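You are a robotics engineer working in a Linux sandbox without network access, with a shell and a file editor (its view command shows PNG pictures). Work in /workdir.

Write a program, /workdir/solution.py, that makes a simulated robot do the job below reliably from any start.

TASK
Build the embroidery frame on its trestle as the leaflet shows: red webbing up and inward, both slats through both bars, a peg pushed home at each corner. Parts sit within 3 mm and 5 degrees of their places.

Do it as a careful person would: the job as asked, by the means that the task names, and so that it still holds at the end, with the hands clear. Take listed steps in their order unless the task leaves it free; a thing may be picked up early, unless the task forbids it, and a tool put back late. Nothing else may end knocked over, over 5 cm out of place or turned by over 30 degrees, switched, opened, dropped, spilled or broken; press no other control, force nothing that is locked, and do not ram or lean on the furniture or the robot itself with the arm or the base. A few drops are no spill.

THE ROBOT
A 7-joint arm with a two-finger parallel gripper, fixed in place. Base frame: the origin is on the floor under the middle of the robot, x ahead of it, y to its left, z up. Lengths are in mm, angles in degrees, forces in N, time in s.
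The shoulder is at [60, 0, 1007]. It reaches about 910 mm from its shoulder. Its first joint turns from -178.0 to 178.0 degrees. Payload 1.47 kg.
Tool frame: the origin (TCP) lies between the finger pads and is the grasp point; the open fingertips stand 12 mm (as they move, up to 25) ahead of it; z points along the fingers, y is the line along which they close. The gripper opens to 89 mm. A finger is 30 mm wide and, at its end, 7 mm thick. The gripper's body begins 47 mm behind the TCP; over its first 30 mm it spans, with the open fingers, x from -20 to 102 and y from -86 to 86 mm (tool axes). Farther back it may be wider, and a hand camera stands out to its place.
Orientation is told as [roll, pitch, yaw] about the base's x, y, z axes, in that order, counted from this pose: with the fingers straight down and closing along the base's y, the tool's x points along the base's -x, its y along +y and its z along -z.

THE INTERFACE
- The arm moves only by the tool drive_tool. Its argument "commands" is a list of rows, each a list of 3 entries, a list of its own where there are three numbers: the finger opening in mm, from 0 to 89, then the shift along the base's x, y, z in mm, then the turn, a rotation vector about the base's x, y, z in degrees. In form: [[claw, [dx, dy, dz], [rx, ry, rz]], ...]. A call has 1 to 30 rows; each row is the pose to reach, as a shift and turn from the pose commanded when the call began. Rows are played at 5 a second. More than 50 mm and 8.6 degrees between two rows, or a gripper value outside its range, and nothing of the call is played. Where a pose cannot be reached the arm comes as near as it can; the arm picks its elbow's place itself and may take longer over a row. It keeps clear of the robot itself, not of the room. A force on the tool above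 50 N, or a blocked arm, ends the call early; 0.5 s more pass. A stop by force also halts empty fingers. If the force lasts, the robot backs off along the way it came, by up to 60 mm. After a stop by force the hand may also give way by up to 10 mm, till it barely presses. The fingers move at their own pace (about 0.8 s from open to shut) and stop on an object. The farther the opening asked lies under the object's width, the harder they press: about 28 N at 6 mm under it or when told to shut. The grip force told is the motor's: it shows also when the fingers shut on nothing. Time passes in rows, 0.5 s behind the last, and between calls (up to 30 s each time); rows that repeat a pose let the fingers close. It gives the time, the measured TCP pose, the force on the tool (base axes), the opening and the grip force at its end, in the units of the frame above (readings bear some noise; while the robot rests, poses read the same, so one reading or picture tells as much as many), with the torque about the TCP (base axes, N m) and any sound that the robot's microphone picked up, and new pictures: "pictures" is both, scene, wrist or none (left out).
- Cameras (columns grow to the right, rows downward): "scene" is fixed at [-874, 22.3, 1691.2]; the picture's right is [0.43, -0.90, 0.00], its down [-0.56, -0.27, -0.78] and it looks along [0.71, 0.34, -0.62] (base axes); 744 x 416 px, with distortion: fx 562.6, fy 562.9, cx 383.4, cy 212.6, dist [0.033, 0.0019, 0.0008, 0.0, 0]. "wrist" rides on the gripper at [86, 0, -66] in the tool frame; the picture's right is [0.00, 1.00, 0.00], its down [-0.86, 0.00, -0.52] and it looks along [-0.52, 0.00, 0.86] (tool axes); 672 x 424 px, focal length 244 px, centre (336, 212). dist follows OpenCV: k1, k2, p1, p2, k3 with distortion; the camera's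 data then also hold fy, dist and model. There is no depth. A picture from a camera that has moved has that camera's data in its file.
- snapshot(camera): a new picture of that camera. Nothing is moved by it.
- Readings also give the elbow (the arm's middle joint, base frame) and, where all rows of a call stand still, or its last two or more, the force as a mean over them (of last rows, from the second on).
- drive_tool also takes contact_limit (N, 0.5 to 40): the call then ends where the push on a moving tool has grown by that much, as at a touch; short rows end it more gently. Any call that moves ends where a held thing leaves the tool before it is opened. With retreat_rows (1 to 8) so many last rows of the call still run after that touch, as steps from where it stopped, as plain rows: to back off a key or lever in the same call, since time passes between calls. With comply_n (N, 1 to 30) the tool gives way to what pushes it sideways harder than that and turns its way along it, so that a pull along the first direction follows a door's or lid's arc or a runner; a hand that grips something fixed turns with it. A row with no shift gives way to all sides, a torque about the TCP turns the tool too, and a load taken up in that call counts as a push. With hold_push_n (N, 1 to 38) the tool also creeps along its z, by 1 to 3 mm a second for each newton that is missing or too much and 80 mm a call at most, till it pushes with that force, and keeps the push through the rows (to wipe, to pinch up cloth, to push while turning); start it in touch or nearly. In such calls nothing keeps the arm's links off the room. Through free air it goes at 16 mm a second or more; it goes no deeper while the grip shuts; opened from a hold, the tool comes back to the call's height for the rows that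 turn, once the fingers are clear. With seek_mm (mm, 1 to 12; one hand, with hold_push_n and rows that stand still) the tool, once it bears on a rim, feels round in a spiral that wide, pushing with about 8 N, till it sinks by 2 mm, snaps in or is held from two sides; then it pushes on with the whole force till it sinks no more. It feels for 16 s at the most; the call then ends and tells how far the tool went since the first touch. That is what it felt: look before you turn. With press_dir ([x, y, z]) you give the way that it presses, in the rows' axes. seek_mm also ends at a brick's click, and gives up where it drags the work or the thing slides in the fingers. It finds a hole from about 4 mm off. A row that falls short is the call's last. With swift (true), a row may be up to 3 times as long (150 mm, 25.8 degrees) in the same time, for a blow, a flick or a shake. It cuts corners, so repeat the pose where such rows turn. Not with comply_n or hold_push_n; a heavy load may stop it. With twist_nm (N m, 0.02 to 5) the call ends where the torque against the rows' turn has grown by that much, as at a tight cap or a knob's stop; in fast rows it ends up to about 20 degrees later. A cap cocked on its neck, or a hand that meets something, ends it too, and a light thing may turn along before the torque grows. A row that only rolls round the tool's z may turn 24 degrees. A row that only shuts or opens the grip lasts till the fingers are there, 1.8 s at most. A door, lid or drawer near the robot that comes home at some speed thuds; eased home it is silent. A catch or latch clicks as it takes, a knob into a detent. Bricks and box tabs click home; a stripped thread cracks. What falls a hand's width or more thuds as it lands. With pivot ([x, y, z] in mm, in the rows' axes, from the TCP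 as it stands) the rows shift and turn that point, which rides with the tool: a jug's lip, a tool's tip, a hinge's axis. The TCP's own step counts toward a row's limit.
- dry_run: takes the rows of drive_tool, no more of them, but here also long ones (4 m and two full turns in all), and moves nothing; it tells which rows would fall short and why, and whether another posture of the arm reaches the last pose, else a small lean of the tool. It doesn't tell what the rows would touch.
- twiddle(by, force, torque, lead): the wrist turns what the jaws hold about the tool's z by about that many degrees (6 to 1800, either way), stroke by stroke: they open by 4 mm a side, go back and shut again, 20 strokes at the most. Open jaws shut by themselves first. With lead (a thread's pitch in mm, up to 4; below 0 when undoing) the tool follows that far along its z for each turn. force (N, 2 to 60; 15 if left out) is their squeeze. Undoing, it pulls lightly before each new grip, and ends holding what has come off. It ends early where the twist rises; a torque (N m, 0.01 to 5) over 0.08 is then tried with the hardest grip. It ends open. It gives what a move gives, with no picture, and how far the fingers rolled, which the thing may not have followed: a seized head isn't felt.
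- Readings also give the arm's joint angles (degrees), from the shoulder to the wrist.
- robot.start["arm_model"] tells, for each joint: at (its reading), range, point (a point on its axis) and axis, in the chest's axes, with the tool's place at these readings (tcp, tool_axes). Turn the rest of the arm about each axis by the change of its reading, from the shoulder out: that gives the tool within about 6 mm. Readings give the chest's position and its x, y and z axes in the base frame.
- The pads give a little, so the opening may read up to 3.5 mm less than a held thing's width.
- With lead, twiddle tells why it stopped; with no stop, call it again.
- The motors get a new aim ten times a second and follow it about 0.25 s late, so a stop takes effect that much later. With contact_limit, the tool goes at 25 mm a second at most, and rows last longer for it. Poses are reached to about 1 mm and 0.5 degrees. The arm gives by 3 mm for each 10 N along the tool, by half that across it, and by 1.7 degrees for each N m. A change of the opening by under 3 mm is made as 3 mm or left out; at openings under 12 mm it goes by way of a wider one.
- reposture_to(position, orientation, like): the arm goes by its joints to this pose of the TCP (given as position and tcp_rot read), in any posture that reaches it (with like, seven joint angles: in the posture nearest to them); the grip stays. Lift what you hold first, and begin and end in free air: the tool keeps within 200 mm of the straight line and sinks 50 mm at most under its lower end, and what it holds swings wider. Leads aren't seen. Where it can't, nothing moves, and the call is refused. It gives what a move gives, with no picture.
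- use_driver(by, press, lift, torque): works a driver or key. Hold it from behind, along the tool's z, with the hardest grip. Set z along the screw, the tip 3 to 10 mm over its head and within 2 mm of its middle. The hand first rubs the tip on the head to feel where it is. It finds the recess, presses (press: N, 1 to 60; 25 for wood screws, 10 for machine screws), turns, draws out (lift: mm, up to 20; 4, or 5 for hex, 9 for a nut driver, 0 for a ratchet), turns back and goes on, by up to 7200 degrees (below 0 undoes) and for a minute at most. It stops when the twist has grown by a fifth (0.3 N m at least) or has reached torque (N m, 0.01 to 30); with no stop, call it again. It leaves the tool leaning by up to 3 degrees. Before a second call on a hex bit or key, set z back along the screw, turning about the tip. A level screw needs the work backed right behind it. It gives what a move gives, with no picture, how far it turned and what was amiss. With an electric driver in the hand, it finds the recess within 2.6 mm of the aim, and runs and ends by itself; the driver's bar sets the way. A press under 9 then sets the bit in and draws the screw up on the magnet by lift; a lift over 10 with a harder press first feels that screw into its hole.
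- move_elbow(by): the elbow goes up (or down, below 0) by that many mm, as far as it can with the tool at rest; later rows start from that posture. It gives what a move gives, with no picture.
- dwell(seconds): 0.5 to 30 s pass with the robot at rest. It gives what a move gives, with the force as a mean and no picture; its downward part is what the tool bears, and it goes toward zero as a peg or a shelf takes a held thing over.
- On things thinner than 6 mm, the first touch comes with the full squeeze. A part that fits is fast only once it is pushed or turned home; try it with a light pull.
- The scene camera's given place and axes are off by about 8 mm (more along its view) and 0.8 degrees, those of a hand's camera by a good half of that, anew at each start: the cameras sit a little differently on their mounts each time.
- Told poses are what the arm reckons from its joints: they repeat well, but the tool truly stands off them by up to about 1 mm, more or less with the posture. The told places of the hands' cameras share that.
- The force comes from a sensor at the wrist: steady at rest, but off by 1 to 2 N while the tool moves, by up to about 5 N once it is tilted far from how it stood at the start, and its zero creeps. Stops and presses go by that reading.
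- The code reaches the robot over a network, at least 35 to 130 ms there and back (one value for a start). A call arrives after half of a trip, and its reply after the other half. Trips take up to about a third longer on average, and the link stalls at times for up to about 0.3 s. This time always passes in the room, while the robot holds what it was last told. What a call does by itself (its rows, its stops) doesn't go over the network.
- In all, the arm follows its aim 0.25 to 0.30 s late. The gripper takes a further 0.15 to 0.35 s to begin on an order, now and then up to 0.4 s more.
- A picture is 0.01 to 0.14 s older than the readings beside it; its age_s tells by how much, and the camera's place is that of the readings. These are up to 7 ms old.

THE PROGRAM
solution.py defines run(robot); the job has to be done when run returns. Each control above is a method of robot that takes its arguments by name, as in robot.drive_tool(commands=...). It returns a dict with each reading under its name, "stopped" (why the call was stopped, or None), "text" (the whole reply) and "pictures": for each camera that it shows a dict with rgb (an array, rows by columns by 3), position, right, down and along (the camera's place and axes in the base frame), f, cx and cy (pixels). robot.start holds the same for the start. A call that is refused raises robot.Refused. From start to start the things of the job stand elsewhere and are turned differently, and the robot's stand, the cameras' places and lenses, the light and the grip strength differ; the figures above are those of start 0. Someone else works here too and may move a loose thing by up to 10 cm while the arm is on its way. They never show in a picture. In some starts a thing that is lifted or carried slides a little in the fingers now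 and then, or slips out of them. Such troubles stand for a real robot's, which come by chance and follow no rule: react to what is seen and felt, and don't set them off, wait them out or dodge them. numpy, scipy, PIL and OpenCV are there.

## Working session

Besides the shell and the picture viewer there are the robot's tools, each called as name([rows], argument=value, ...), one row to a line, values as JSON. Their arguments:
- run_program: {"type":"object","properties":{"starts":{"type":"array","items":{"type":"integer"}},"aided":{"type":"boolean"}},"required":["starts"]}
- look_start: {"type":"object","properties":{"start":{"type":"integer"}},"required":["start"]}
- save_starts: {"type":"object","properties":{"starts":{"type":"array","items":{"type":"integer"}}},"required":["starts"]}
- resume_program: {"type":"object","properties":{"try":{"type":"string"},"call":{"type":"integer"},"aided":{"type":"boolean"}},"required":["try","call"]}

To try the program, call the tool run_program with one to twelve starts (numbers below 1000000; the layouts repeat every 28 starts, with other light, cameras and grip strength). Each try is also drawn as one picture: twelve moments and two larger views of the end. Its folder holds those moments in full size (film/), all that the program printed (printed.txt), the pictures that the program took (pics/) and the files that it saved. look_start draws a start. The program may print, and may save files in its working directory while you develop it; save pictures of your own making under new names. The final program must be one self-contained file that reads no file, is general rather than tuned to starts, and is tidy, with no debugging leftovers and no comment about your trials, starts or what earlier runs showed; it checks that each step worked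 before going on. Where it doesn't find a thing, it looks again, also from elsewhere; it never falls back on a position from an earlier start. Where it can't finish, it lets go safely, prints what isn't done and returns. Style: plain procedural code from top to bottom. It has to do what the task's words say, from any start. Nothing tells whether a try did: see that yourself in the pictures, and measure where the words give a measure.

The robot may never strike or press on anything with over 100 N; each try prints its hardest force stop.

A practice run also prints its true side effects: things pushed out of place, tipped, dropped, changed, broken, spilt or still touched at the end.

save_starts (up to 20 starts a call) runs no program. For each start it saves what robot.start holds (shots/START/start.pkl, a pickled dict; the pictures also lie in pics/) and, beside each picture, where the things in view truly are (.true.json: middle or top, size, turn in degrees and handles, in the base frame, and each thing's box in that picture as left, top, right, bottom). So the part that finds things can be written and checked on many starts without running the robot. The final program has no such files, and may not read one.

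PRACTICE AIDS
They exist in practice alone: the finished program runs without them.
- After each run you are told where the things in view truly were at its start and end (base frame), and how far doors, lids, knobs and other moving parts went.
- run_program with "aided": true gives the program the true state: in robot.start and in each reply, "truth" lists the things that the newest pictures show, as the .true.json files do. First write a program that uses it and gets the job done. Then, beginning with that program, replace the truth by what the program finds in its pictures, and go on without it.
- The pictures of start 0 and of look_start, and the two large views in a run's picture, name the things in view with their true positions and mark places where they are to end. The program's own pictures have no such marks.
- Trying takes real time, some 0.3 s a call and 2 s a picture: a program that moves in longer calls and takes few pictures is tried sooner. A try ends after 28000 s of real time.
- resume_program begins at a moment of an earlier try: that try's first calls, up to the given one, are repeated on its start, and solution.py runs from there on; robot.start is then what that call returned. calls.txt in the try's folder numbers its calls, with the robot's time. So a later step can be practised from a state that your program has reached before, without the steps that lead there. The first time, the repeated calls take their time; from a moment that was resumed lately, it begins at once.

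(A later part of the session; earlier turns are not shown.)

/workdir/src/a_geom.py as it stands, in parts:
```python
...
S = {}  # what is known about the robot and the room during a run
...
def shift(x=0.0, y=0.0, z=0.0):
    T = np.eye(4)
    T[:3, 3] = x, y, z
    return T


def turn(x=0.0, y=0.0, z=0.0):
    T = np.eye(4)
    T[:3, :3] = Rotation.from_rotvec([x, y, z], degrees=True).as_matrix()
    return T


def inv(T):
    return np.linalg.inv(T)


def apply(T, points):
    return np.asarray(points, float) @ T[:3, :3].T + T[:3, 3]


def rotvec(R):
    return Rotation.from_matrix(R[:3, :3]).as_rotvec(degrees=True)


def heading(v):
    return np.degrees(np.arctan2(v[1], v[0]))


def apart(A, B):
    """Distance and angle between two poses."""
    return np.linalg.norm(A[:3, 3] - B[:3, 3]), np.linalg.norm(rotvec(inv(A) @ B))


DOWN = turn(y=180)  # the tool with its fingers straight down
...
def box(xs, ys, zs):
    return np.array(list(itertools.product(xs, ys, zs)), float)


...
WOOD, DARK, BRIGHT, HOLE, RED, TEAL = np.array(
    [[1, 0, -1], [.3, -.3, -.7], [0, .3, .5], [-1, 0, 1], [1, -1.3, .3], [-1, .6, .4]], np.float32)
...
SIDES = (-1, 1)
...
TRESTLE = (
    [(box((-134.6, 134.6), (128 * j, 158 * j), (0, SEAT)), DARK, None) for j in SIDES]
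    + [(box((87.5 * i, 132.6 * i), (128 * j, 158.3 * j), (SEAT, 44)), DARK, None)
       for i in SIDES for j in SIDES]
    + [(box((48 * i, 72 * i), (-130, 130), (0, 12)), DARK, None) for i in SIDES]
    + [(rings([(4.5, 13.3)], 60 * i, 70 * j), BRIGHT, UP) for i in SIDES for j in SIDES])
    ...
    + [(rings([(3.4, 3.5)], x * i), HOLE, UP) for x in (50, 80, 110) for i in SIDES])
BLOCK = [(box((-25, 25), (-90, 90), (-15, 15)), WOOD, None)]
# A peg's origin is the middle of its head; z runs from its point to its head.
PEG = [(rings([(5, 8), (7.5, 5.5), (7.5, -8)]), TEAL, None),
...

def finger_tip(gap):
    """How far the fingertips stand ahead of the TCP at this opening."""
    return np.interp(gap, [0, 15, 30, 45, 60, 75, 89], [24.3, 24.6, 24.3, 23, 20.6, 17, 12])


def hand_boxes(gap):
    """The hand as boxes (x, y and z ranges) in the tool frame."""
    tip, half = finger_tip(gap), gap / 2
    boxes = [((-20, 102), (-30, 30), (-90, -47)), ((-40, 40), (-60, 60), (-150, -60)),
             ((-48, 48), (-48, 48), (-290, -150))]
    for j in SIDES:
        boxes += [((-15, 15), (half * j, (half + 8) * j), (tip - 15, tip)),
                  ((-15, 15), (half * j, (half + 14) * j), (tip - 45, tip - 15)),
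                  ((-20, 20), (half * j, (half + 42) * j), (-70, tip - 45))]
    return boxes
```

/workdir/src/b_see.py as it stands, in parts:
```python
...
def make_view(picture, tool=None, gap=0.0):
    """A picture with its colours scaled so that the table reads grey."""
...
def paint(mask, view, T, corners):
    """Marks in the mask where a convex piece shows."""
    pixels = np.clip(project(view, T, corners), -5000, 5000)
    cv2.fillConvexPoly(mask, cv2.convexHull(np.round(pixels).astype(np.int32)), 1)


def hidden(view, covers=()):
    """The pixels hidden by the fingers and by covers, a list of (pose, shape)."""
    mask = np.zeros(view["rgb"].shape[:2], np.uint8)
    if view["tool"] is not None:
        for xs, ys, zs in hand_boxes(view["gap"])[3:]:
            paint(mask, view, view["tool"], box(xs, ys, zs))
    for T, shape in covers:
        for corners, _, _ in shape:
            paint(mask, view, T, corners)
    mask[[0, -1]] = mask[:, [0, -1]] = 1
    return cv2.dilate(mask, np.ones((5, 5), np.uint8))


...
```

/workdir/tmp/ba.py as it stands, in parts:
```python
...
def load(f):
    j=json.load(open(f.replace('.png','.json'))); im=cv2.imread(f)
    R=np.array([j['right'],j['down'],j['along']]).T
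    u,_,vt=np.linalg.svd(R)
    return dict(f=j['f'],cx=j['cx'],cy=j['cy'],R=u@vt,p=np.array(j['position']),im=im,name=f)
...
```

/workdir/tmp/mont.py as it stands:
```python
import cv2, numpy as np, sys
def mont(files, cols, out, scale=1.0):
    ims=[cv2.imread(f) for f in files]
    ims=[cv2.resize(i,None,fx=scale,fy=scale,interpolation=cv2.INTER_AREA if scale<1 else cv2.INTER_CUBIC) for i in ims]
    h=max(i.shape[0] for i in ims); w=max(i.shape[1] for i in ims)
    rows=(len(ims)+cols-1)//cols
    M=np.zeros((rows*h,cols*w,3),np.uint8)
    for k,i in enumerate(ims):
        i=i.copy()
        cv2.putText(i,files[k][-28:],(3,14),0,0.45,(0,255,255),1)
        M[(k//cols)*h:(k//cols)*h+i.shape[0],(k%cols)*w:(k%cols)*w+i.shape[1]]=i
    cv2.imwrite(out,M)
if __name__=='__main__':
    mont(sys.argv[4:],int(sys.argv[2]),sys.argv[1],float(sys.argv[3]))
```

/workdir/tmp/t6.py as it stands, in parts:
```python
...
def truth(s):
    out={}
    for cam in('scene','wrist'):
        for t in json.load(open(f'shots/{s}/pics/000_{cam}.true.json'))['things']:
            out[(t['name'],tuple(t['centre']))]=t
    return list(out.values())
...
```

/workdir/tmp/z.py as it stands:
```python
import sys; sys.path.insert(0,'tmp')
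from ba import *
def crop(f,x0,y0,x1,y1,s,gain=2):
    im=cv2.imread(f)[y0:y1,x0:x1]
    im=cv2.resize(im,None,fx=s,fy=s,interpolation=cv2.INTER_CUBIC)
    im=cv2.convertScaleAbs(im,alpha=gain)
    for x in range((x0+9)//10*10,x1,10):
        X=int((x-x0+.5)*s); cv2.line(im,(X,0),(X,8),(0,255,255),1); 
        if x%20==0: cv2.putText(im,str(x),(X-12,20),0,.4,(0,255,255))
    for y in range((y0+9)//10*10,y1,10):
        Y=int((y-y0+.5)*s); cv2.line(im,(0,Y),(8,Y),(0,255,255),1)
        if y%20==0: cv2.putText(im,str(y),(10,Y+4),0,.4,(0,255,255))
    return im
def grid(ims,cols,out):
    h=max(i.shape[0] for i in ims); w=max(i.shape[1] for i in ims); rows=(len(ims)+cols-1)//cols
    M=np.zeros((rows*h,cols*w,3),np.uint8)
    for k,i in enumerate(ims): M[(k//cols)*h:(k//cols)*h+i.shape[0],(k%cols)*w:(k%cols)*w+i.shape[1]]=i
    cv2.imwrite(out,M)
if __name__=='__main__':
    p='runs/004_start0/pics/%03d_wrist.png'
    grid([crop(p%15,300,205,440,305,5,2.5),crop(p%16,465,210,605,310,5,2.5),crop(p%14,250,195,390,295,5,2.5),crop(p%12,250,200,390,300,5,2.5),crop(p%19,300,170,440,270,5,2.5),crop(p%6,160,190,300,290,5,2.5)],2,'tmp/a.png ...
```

View /workdir/tmp/a.png

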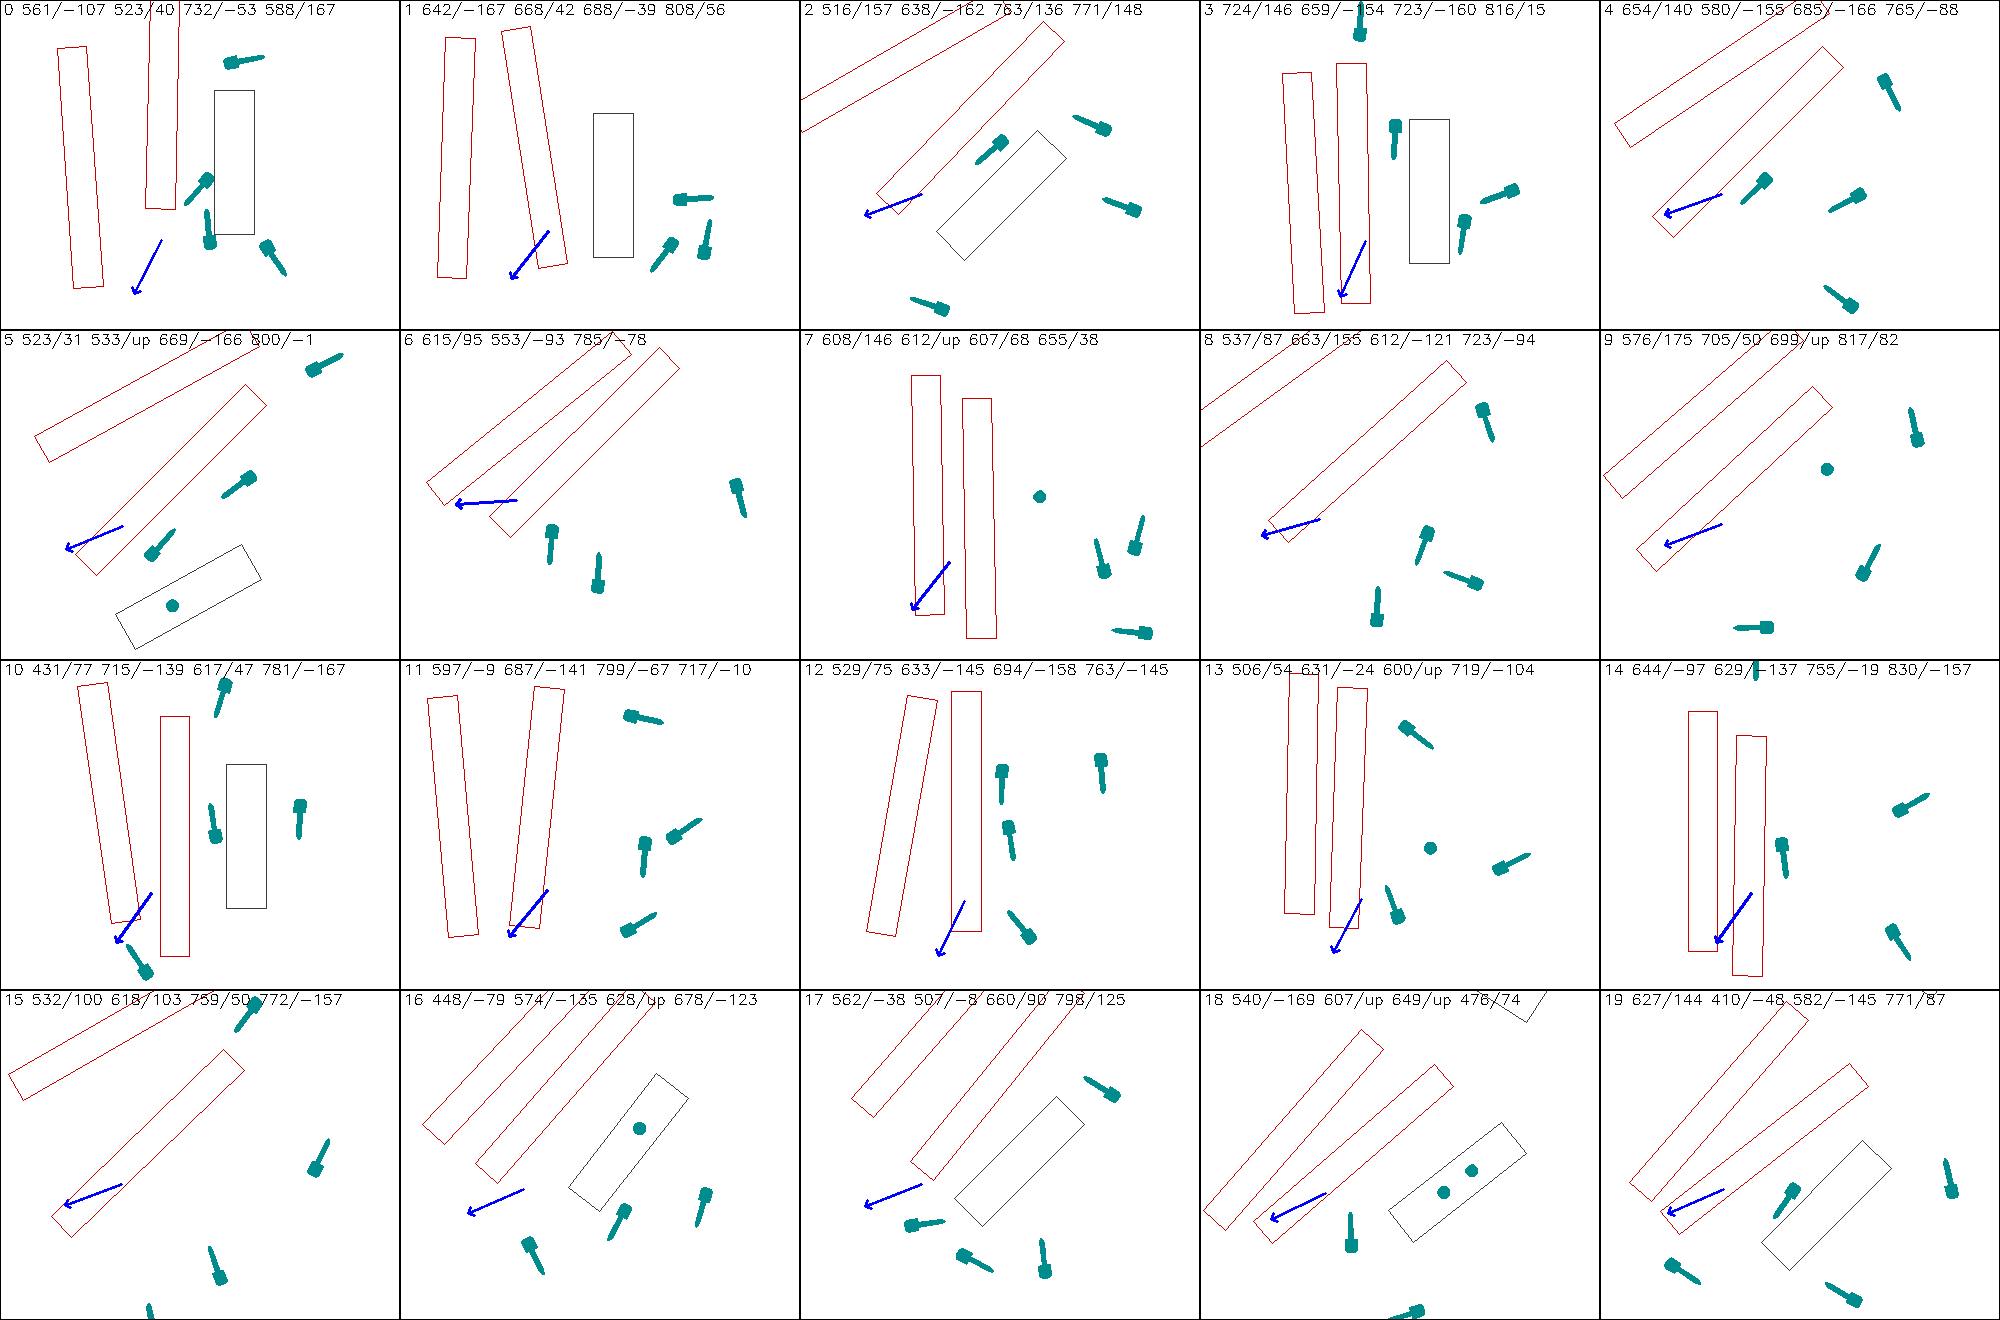

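```bash
cd /workdir; python3 - <<'E'
import pickle,numpy as np
np.set_printoptions(precision=2,suppress=True,linewidth=170)
for s in (0,1,2):
    d=pickle.load(open(f'shots/{s}/start.pkl','rb'))
    m=d['arm_model']
    if s==0:
        for k,v in m.items(): print(k,np.array(v).tolist())
        print({k:(v if k not in('rgb',) else None) for k,v in d['pictures']['wrist'].items()})
    print(d['position'],d['tcp_rot'],d['chest position'],d['joint angles'],d['pictures']['scene']['position'])
E
ls runs/006_start0 runs/006_start0/film runs/004_start0/film
```

```text
at [49.05, -10.73, -16.12, 112.44, -2.99, 77.91, -146.19]
range [[-175.0, 175.0], [-116.0, 118.0], [-175.0, 175.0], [-3.0, 181.0], [-175.0, 175.0], [-95.0, 178.0], [-175.0, 175.0]]
point [[60.0, 0.0, 0.0], [60.0, 0.0, 0.0], [24.3, -41.2, 287.9], [67.7, -13.3, 297.3], [361.7, 178.8, 301.1], [361.7, 178.8, 301.1], [424.7, 221.1, 204.1]]
axis [[0.0, 0.0, 1.0], [-0.7553, 0.6554, 0.0], [-0.122, -0.1406, 0.9825], [-0.5468, 0.8356, 0.0517], [0.8122, 0.5444, -0.2097], [-0.5567, 0.8307, 0.0007], [-0.0006, 0.0004, -1.0]]
slides [False, False, False, False, False, False, False]
tcp [424.7, 221.2, 54.3]
tool_axes [[-1.0, -0.0004, 0.0006], [-0.0004, 1.0, 0.0004], [-0.0006, 0.0004, -1.0]]
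{'position': array([ 338.3,  221.5, 1128.1]), 'right': array([0., 1., 0.]), 'down': array([ 0.86, -0.  ,  0.52]), 'along': array([ 0.52,  0.  , -0.86]), 'f': 243.5, 'cx': 336.0, 'cy': 212.0, 'age_s': 0.041, 'rgb': None}
[424.9, 221.1, 1061.2] [0.0, 0.0, 0.0] [0.1, -0.0, 1006.9] [49.1, -10.7, -16.1, 112.4, -3.0, 77.9, -146.2] [-874.    22.3 1691.2]
[267.6, 397.9, 1010.6] [0.0, 0.0, 0.0] [-0.1, 0.1, 1006.9] [61.6, -5.4, 0.8, 115.7, 0.1, 69.7, -117.6] [-875.2 -294.  2036.2]
[424.3, -40.5, 1056.1] [0.0, 0.0, -0.1] [-0.2, -0.1, 1007.0] [73.2, -49.6, -53.0, 120.9, -37.5, 93.5, -150.0] [-448.1  365.3 1380.2]
runs/004_start0/film:
00_0s.png
01_5s.png
02_11s.png
03_17s.png
04_24s.png
05_29s.png
06_42s.png
07_47s.png
08_53s.png
09_58s.png
10_64s.png
11_64s.png

runs/006_start0:
calls.txt
film
film.png
log.txt
pics
printed.txt
solution.py

runs/006_start0/film:
00_0s.png
01_11s.png
02_22s.png
03_27s.png
04_45s.png
05_60s.png
06_76s.png
07_87s.png
08_98s.png
09_103s.png
10_116s.png
11_126s.png
```

View /workdir/runs/006_start0/film.png

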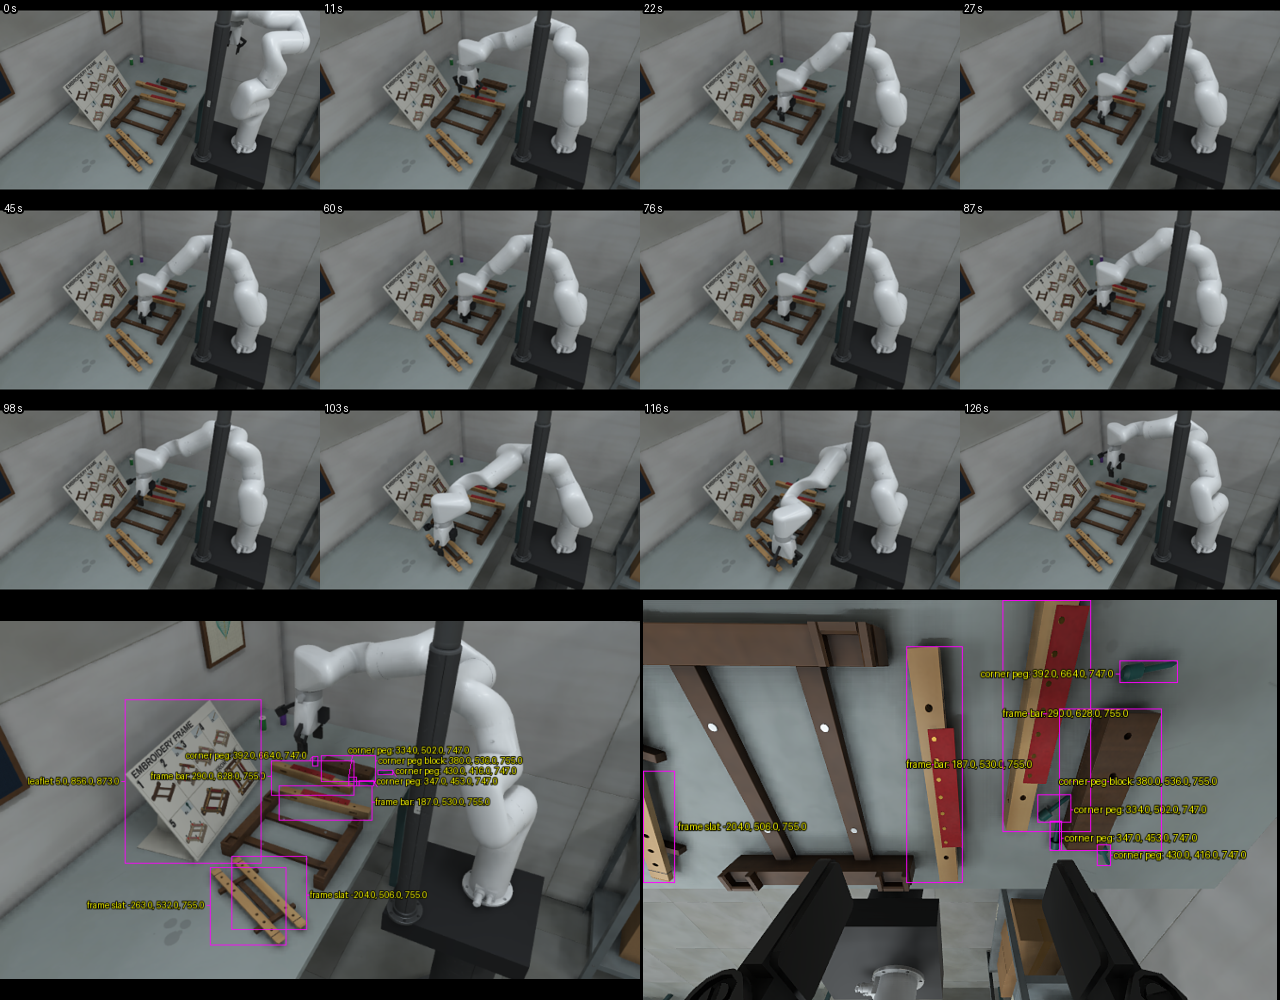

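```bash
cd /workdir; cat > tmp/t7.py <<'E'
__name__='x'
exec(open('/workdir/tmp/t6.py').read())
TR={0:(0,536,0),1:(100,486,0),2:(379,450,-45),3:(0,586,0),4:(379,450,-45),5:(379,450,-45),6:(449,308,-45),7:(100,436,0),8:(343,414,-45),9:(379,450,-45),10:(100,486,0),11:(100,536,0),12:(0,586,0)}
for s in range(20):
    for t in truth(s):
        if 'leaf' in t['name']:
            if s in TR:
                F=shift(TR[s][0],TR[s][1],740)@turn(z=TR[s][2]); c=apply(inv(F),t['centre'])
                print(s,c,t['size'],t['yaw']-TR[s][2],t['tilt'],t['foot_top_z'])
            else: print(s,t)
E
python3 tmp/t7.py; python3 tmp/mont.py tmp/a.png 3 0.95 $(for s in 1 2 3 4 5 6 7 8 9 10 11 12; do ls runs/005_start$s/pics/*wrist.png | sed -n 2p; done)
```

```text
7 [-80. 355. 133.] [420.0, 193.0, 265.0] -1.0 0 [740.0, 1005.0]
18 {'name': 'leaflet', 'centre': [609.0, 619.0, 873.0], 'size': [420.0, 193.0, 265.0], 'yaw': -33.0, 'tilt': 0, 'foot_top_z': [740.0, 1005.0], 'box': [390, 144, 672, 424]}
19 {'name': 'leaflet', 'centre': [657.0, 636.0, 873.0], 'size': [420.0, 193.0, 265.0], 'yaw': -33.0, 'tilt': 0, 'foot_top_z': [740.0, 1005.0], 'box': [402, 123, 672, 424]}
```

View /workdir/tmp/a.png

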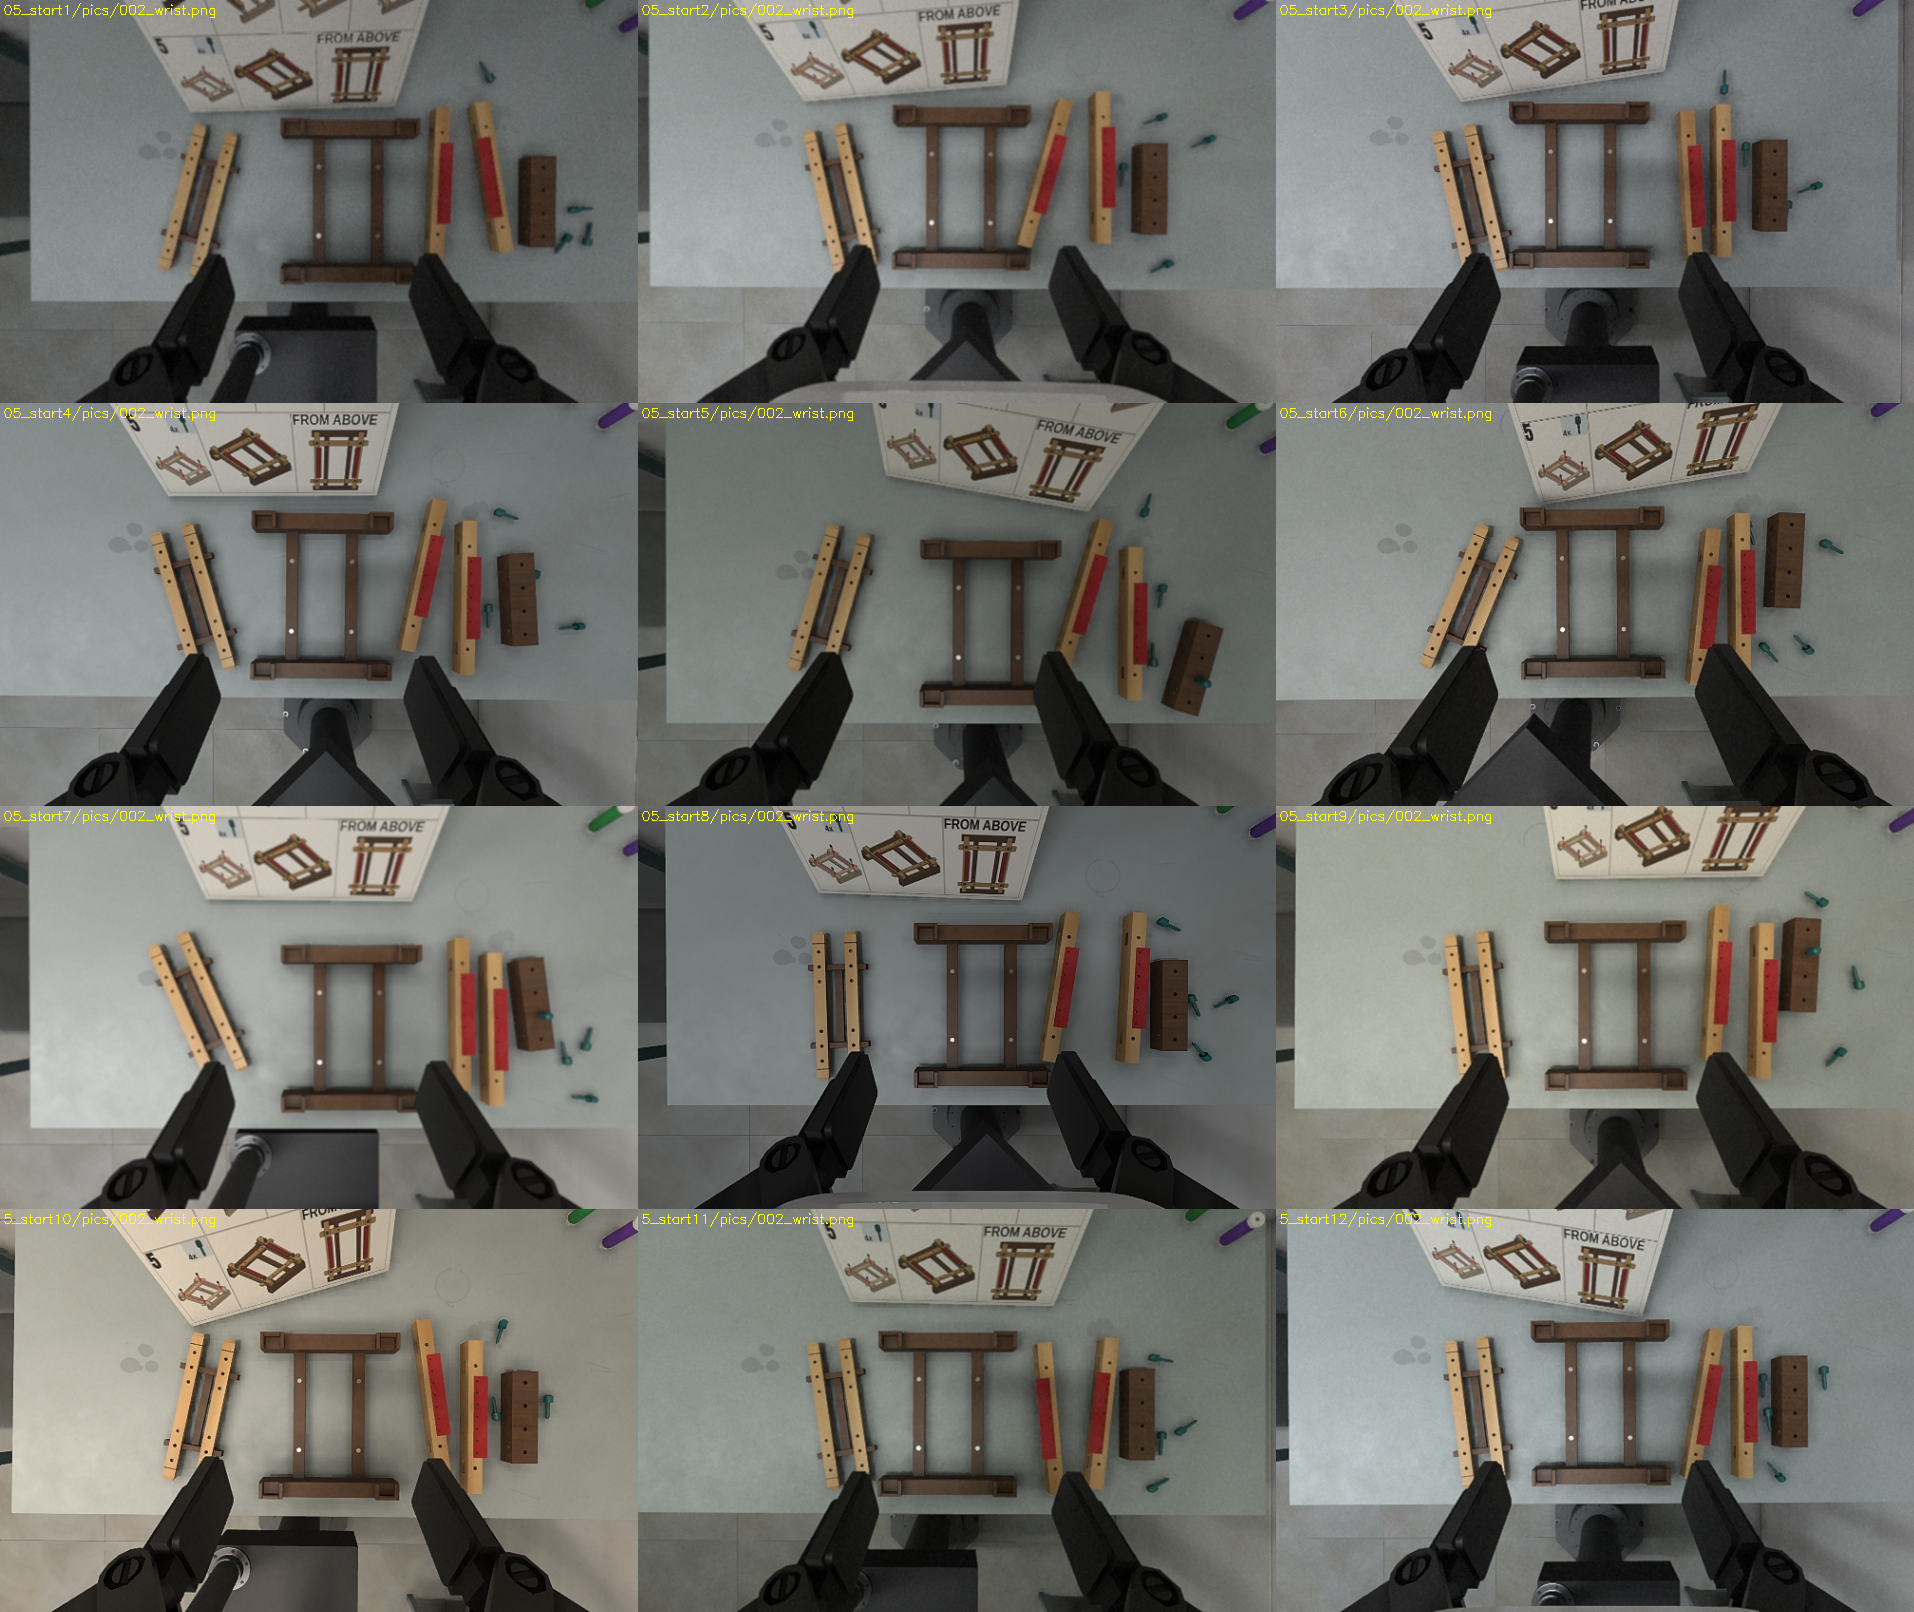

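```bash
cd /workdir; python3 - <<'E'
s=open('src/a_geom.py').read()
a=s.index('def finger_tip'); 
s=s[:a]+'''def finger_tip(gap):
    """How far the fingertips stand ahead of the TCP at this opening."""
    return np.interp(gap, [0, 15, 30, 45, 60, 75, 89], [24.3, 24.6, 24.3, 23, 20.6, 17, 12])


def fingers(gap):
    """Both fingers as a shape in the tool frame."""
    tip, half = finger_tip(gap), gap / 2
    return [(box((-x, x), (half * j, (half + thick) * j), (tip - back, tip - front)), None, None)
            for x, thick, front, back in [(15, 7.5, 0, 12), (15, 10, 12, 24), (15, 14, 24, 45), (20, 42, 45, 95)]
            for j in SIDES]


# The rest of the hand in the tool frame: camera, palm, body and wrist.
HAND = [(box(*ranges), None, None) for ranges in [
    ((60, 102), (-62, 62), (-90, -47)), ((-20, 70), (-35, 35), (-90, -47)),
    ((-40, 40), (-60, 60), (-150, -77)), ((-46, 46), (-46, 46), (-295, -150))]]


def blocks(things):
    """The boxes round all pieces of things, a list of (pose, shape).

    Each box is a matrix that maps the cube from -1 to 1 onto it.
    """
    return np.array([T @ shift(*(corners.min(0) + corners.max(0)) / 2) @ np.diag([*np.ptp(corners, axis=0) / 2, 1])
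                     for T, shape in things for corners, _, facing in shape if facing is None])


def clearance(first, second):
    """The least gap between two sets of boxes; below zero where they overlap."""
    a, b = np.broadcast_arrays(first[:, None, :3].swapaxes(2, 3), second[None, :, :3].swapaxes(2, 3))
    sides = np.concatenate([a[:, :, :3], b[:, :, :3]], 2)
    crossed = np.cross(a[:, :, :3, None], b[:, :, None, :3]).reshape(*a.shape[:2], 9, 3)
    axes = np.concatenate([sides, crossed + 1e-6], 2)
    axes /= np.linalg.norm(axes, axis=3, keepdims=True)
    between = abs(axes @ (a - b)[:, :, 3, :, None])[..., 0]
    return (between - abs(axes @ sides.swapaxes(2, 3)).sum(3)).max(2).min()
'''
s=s.replace('''BLOCK = [(box((-25, 25), (-90, 90), (-15, 15)), WOOD, None)]
''','''BLOCK = [(box((-25, 25), (-90, 90), (-15, 15)), DARK, None)]
LEAFLET = [(box((-210, 210), (0, 12), (0, 300)), None, None)]
''')
open('src/a_geom.py','w').write(s)
s=open('src/b_see.py').read()
s=s.replace('''    if view["tool"] is not None:
        for xs, ys, zs in hand_boxes(view["gap"])[3:]:
            paint(mask, view, view["tool"], box(xs, ys, zs))
    for T, shape in covers:
''','''    own = [] if view["tool"] is None else [(view["tool"], fingers(view["gap"]))]
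    for T, shape in own + list(covers):
''')
open('src/b_see.py','w').write(s)
E
cat > src/c_arm.py <<'E'


# ---------------------------------------------------------------- the arm

class Mishap(Exception):
    """Something went otherwise than planned, so the step has to begin anew."""


# The robot's own column and mast, which the hand and its load keep off.
MAST = np.array([-105.0, 150.0])
BODY = [(box((-25, 145), (-85, 85), (0, 1100)), None, None),
        (box(MAST[0] + [-35, 35], MAST[1] + [-35, 35], (0, 2000)), None, None)]


def note(reply):
    """Keeps the readings of a reply."""
    T = shift(*reply["position"])
    T[:3, :3] = Rotation.from_euler("xyz", reply["tcp_rot"], degrees=True).as_matrix()
    S.update(tool=T @ DOWN, gap=reply["finger_gap"], joints=np.array(reply["joint angles"], float),
             force=np.array(reply["ft_force"], float))
    if S["held"] and S["gap"] < S["held"]["width"] - 4.5:
        raise Mishap("the part has slipped out of the fingers")
    return reply


def chain(angles):
    """The tool's pose and each joint's point and axis, for rows of joint angles."""
    arm = S["arm"]
    T = np.tile(np.eye(4), (len(angles), 1, 1))
    points, axes = [], []
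    for i, (point, axis) in enumerate(zip(arm["point"], arm["axis"])):
        points.append(T[:, :3, :3] @ point + T[:, :3, 3])
        axes.append(T[:, :3, :3] @ axis)
        step = np.tile(np.eye(4), (len(angles), 1, 1))
        step[:, :3, :3] = Rotation.from_rotvec(np.outer(angles[:, i] - arm["at"][i], axis), degrees=True).as_matrix()
        step[:, :3, 3] = point - step[:, :3, :3] @ point
        T = T @ step
    return T @ arm["tool"], np.stack(points, 1), np.stack(axes, 1)


def postures(T):
    """The postures in which the tool has pose T, as (strain, joint angles), easiest first."""
    arm = S["arm"]
    wrist = apply(T, [0, 0, -247]) - arm["point"][0]
    if np.linalg.norm(wrist) > 722:
        return []
    q = np.array([[heading(wrist) - 0.6 * swivel, 30, swivel, 90, roll, 60, spin]
                  for swivel in (-35, 0, 30, 60) for roll in (-110, 0, 110) for spin in (-120, 0, 120)])
    freedom = np.array([1, 1, 0.3, 1, 1, 1, 1])[:, None]
    low, high = arm["range"].T
    for _ in range(30):
        pose, points, axes = chain(q)
        askew = Rotation.from_matrix(T[:3, :3] @ pose[:, :3, :3].swapaxes(1, 2)).as_rotvec()
        error = np.c_[T[:3, 3] - pose[:, :3, 3], 200 * askew]
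        J = np.concatenate([np.cross(axes, pose[:, None, :3, 3] - points), 200 * axes], 2)
        K = J * freedom
        step = (freedom * K @ np.linalg.solve(K.swapaxes(1, 2) @ K + 60 * np.eye(6), error[..., None]))[..., 0]
        q = q + np.degrees(step) / np.maximum(1, abs(step).max(1, keepdims=True) / 0.5)
        q = np.clip((q + 180) % 360 - 180, np.where(low < -170, -180, low), np.where(low < -170, 180, high))
    links = points[:, [1, 3, 4], :2]
    along = np.linspace(links[:, :-1], links[:, 1:], 8)
    mast = np.linalg.norm(along - MAST, axis=3).min((0, 2))
    room = np.minimum(q - low, high - q).min(1)
    agility = np.linalg.svd(J, compute_uv=False)[:, -1]
    strain = ((np.maximum(0, 25 - room) / 10) ** 2 + (np.maximum(0, 125 - mast) / 20) ** 2
              + (np.maximum(0, 70 - agility) / 20) ** 2 + (q[:, 2] / 60) ** 2 + (q[:, 4] / 150) ** 2)
    usable = (np.linalg.norm(error, axis=1) < 1) & (room > 4) & (q[:, 3] > 31) & (mast > 70) & (agility > 15)
    found = []
    for i in np.argsort(strain):
        if usable[i] and all(abs(q[i] - other).max() > 8 for _, other in found):
            found.append((strain[i], q[i]))
    return found


def obstacles(but=None):
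    """Boxes round everything known in the room, but for the part with this pose."""
    loose = [(T, SHAPES[kind]) for kind, poses in S["loose"].items() for T in poses]
    return blocks([(T, shape) for T, shape in S["fixed"] + list(S["built"].values()) + loose
                   if but is None or apart(T, but)[0] > 1])


def hand(gap):
    """Boxes round the hand in the tool frame."""
    return blocks([(np.eye(4), HAND + fingers(gap))])


def path_clearance(angles):
    """How far the forearm, the hand and its load stay from the room in each posture."""
    room, own = obstacles(), hand(S["gap"])
    if S["held"]:
        own = np.vstack([own, blocks([(S["held"]["pose"], S["held"]["shape"])])])
    gaps = []
    for T, points, _ in zip(*chain(angles)):
        links = [shift(*point) @ np.diag([50, 50, 50, 1]) for point in np.linspace(points[3], points[4], 4)[2:]]
        gaps.append(min(clearance(T @ own, room), clearance(np.array(links), room[len(BODY):])))
    return np.array(gaps)


def reposture(T, like):
    turned = Rotation.from_matrix((T @ inv(DOWN))[:3, :3]).as_euler("xyz", degrees=True)
    reply = note(S["robot"].reposture_to(position=T[:3, 3].tolist(), orientation=turned.tolist(), like=like.tolist()))
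    if reply["stopped"]:
        raise Mishap("the arm was stopped on its way: %s" % reply["stopped"])


def travel(T):
    """Takes the tool to pose T by its joints, on a way that is clear of the room."""
    goals = sorted(postures(T), key=lambda goal: goal[0] + abs(goal[1] - S["joints"]).max() / 150)
    for raised in (0, 10, 20, 35):
        for _, goal in goals[:5]:
            middle = (S["joints"] + goal) / 2 + raised * np.array([0, -1, 0, 0, 0, 1, 0])
            gaps = path_clearance(np.vstack([np.linspace(S["joints"], middle, 10), np.linspace(middle, goal, 10)]))
            if gaps[-1] < 5 or gaps.min() < min(40, gaps[0] - 4, gaps[-1] - 4):
                continue
            try:
                if raised:
                    reposture(chain(middle[None])[0][0], middle)
                return reposture(T, goal)
            except S["robot"].Refused:
                continue
    raise Mishap("the arm finds no clear way")


def move(T, limit=None, step=30.0):
    """Moves the tool straight to T; with a limit, till it meets that force. Tells whether it arrived."""
    way, swing = T[:3, 3] - S["tool"][:3, 3], rotvec(T @ inv(S["tool"]))
    count = int(min(30, 1 + max(np.linalg.norm(way) / step, np.linalg.norm(swing) / 7)))
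    rows = [[S["claw"], (way * t).tolist(), (swing * t).tolist()] for t in np.arange(1, count + 1) / count]
    reply = note(S["robot"].drive_tool(commands=rows, **({"contact_limit": limit} if limit else {})))
    if reply["stopped"] and not limit:
        raise Mishap("the arm was stopped: %s" % reply["stopped"])
    return not reply["stopped"] and apart(T, S["tool"])[0] < 3


def rise(height):
    move(shift(z=height) @ S["tool"])


def set_claw(gap):
    """Opens or shuts the fingers; whatever they held is let go."""
    S.update(claw=float(gap), held=None)
    note(S["robot"].drive_tool(commands=[[S["claw"], [0, 0, 0], [0, 0, 0]]]))


def look():
    """A picture from the hand's camera, taken once the arm has come to rest."""
    reply = note(S["robot"].drive_tool(commands=[[S["claw"], [0, 0, 0], [0, 0, 0]]], pictures="wrist"))
    return make_view(reply["pictures"]["wrist"], S["tool"], S["gap"])


def easiest(plans):
    """The best plan that the arm can carry out.

    Each plan is (fault, tool poses, details); the poses' strain adds to its fault.
    """
    best, choice, strains = np.inf, None, {}
    for fault, poses, details in sorted(plans, key=lambda plan: plan[0]):
        for T in poses:
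            if fault < best:
                key = T.round(1).tobytes()
                if key not in strains:
                    strains[key] = min([strain for strain, _ in postures(T)], default=np.inf)
                fault += strains[key]
        if fault < best:
            best, choice = fault, details
    return best, choice


def learn_arm(start):
    model, chest = start["arm_model"], np.array(start["chest position"])
    tool = shift(*chest + model["tcp"])
    tool[:3, :3] = Rotation.from_matrix(np.array(model["tool_axes"]).T).as_matrix()
    S["arm"] = {"at": np.array(model["at"]), "range": np.array(model["range"]), "tool": tool,
                "point": chest + model["point"],
                "axis": np.array(model["axis"]) / np.linalg.norm(model["axis"], axis=1, keepdims=True)}
E
cat > tmp/t8.py <<'E'
exec(open('/workdir/tmp/dev.py').read())
learn_arm(pickle.load(open('shots/0/start.pkl','rb')))
def show(name,T):
    t=time.time(); p=postures(T); t=time.time()-t
    if not p: print(name,'none',round(t,3)); return
    pose,pts,ax=chain(p[0][1][None]); J=np.concatenate([np.cross(ax,pose[:,None,:3,3]-pts),200*ax],2)
    print(name,len(p),round(p[0][0],2),p[0][1].round(0),np.linalg.svd(J[0],compute_uv=False)[-1].round(0),round(t,3))
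for r in (300,400,500,600,680,700,715,725): show(('vert',r),shift(60,r,770)@turn(z=-90)@DOWN)
for r,t in ((750,10),(750,20),(780,20),(800,25),(820,30),(832,30),(832,35)): show(('tilt',r,t),shift(60,r,770)@turn(z=-90)@turn(y=t)@DOWN)
for r in (350,500,700):
  for yaw in (-90,-45,0,45,90): show(('ins',r,yaw),shift(60,r,840)@turn(z=yaw)@turn(y=65)@DOWN)
for yaw in (60,80,90): show(('dead',yaw),shift(60,500,770)@turn(z=yaw)@DOWN)
show('left',shift(-300,380,820)@DOWN);show('left',shift(-280,686,806)@DOWN); show('left',shift(-280,636,806)@DOWN)
A=hand(30); B=blocks([(np.eye(4),TRESTLE)]*4); t=time.time(); 
for i in range(100): c=clearance(shift(0,0,60)@DOWN@A,B)
print(c,len(A),len(B),(time.time()-t)/100)
E
python3 tmp/t8.py
```

```text
('vert', 300) 11 1.17 [ 90.  -6.   0. 164.   0.  22.   0.] 54.0 0.016
('vert', 400) 7 0.11 [ 90.  10.   0. 144.  -0.  27.   0.] 63.0 0.014
('vert', 500) 11 0.0 [ 90.  24.   0. 122.  -0.  35.   0.] 85.0 0.014
('vert', 600) 9 0.0 [90. 39. -0. 95. -0. 46.  0.] 79.0 0.014
('vert', 680) 8 0.65 [90. 56. -0. 66.  0. 59.  0.] 54.0 0.014
('vert', 700) 10 2.0 [90. 62. -0. 55.  0. 64.  0.] 42.0 0.014
('vert', 715) 10 4.59 [90. 68. -0. 43.  0. 69.  0.] 27.0 0.015
('vert', 725) none 0.0
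('tilt', 750, 10) 10 2.84 [90. 66. -0. 49. -0. 55.  0.] 36.0 0.013
('tilt', 750, 20) 11 0.07 [90. 57. -0. 70. -0. 33.  0.] 65.0 0.013
('tilt', 780, 20) 11 1.43 [90. 66. -0. 54. -0. 40.  0.] 46.0 0.013
('tilt', 800, 25) 12 1.56 [90. 68. -0. 52. -0. 35.  0.] 45.0 0.014
('tilt', 820, 30) 12 2.02 [90. 72. -0. 48. -0. 30.  0.] 42.0 0.013
('tilt', 832, 30) 8 6.34 [90. 79. -0. 34. -0. 37.  0.] 20.0 0.013
('tilt', 832, 35) 13 1.56 [90. 73. -0. 48. -0. 24.  0.] 45.0 0.024
('ins', 350, -90) none 0.02
('ins', 350, -45) 12 0.35 [ 45.  33.  -2. 154. -88. -66.  -8.] 71.0 0.015
('ins', 350, 0) 10 0.29 [  33.   20.   26.  134.   46.   76. -151.] 106.0 0.016
('ins', 350, 45) 7 0.24 [  49.   38.   27.  105.   15.   98. -152.] 98.0 0.016
('ins', 350, 90) 6 0.84 [  51.   58.   53.   88.  -22.  119. -152.] 90.0 0.014
('ins', 500, -90) 4 0.01 [ 90.  33.  -0. 153.   0. -71.   0.] 79.0 0.014
('ins', 500, -45) 10 0.3 [ 62.  41.  -2. 126. -81. -64.  15.] 68.0 0.013
('ins', 500, 0) 7 0.14 [  64.   36.    3.  104.   55.   84. -143.] 94.0 0.013
('ins', 500, 45) 6 2.26 [  72.   66.    6.   49.   28.  121. -146.] 40.0 0.013
('ins', 500, 90) none 0.0
('ins', 700, -90) 12 0.0 [ 90.  47.  -0. 112.   0. -44.   0.] 69.0 0.013
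('ins', 700, -45) 15 0.4 [  74.   43.    7.   94.   93.   46. -132.] 75.0 0.014
('ins', 700, 0) none 0.0
('ins', 700, 45) none 0.0
('ins', 700, 90) none 0.0
('dead', 60) 8 0.0 [  89.   24.    1.  122.   -1.   35. -150.] 85.0 0.013
('dead', 80) 10 0.39 [  57.   28.   34.  121.  -25.   38. -152.] 91.0 0.013
('dead', 90) 10 0.81 [  42.   36.   50.  119.  -41.   44. -152.] 89.0 0.014
left 4 1.13 [ 79.  39.  61. 112. -43.  55. -18.] 85.0 0.013
left none 0.0
left none 0.0
33.0 12 32 0.00046079158782958985
```

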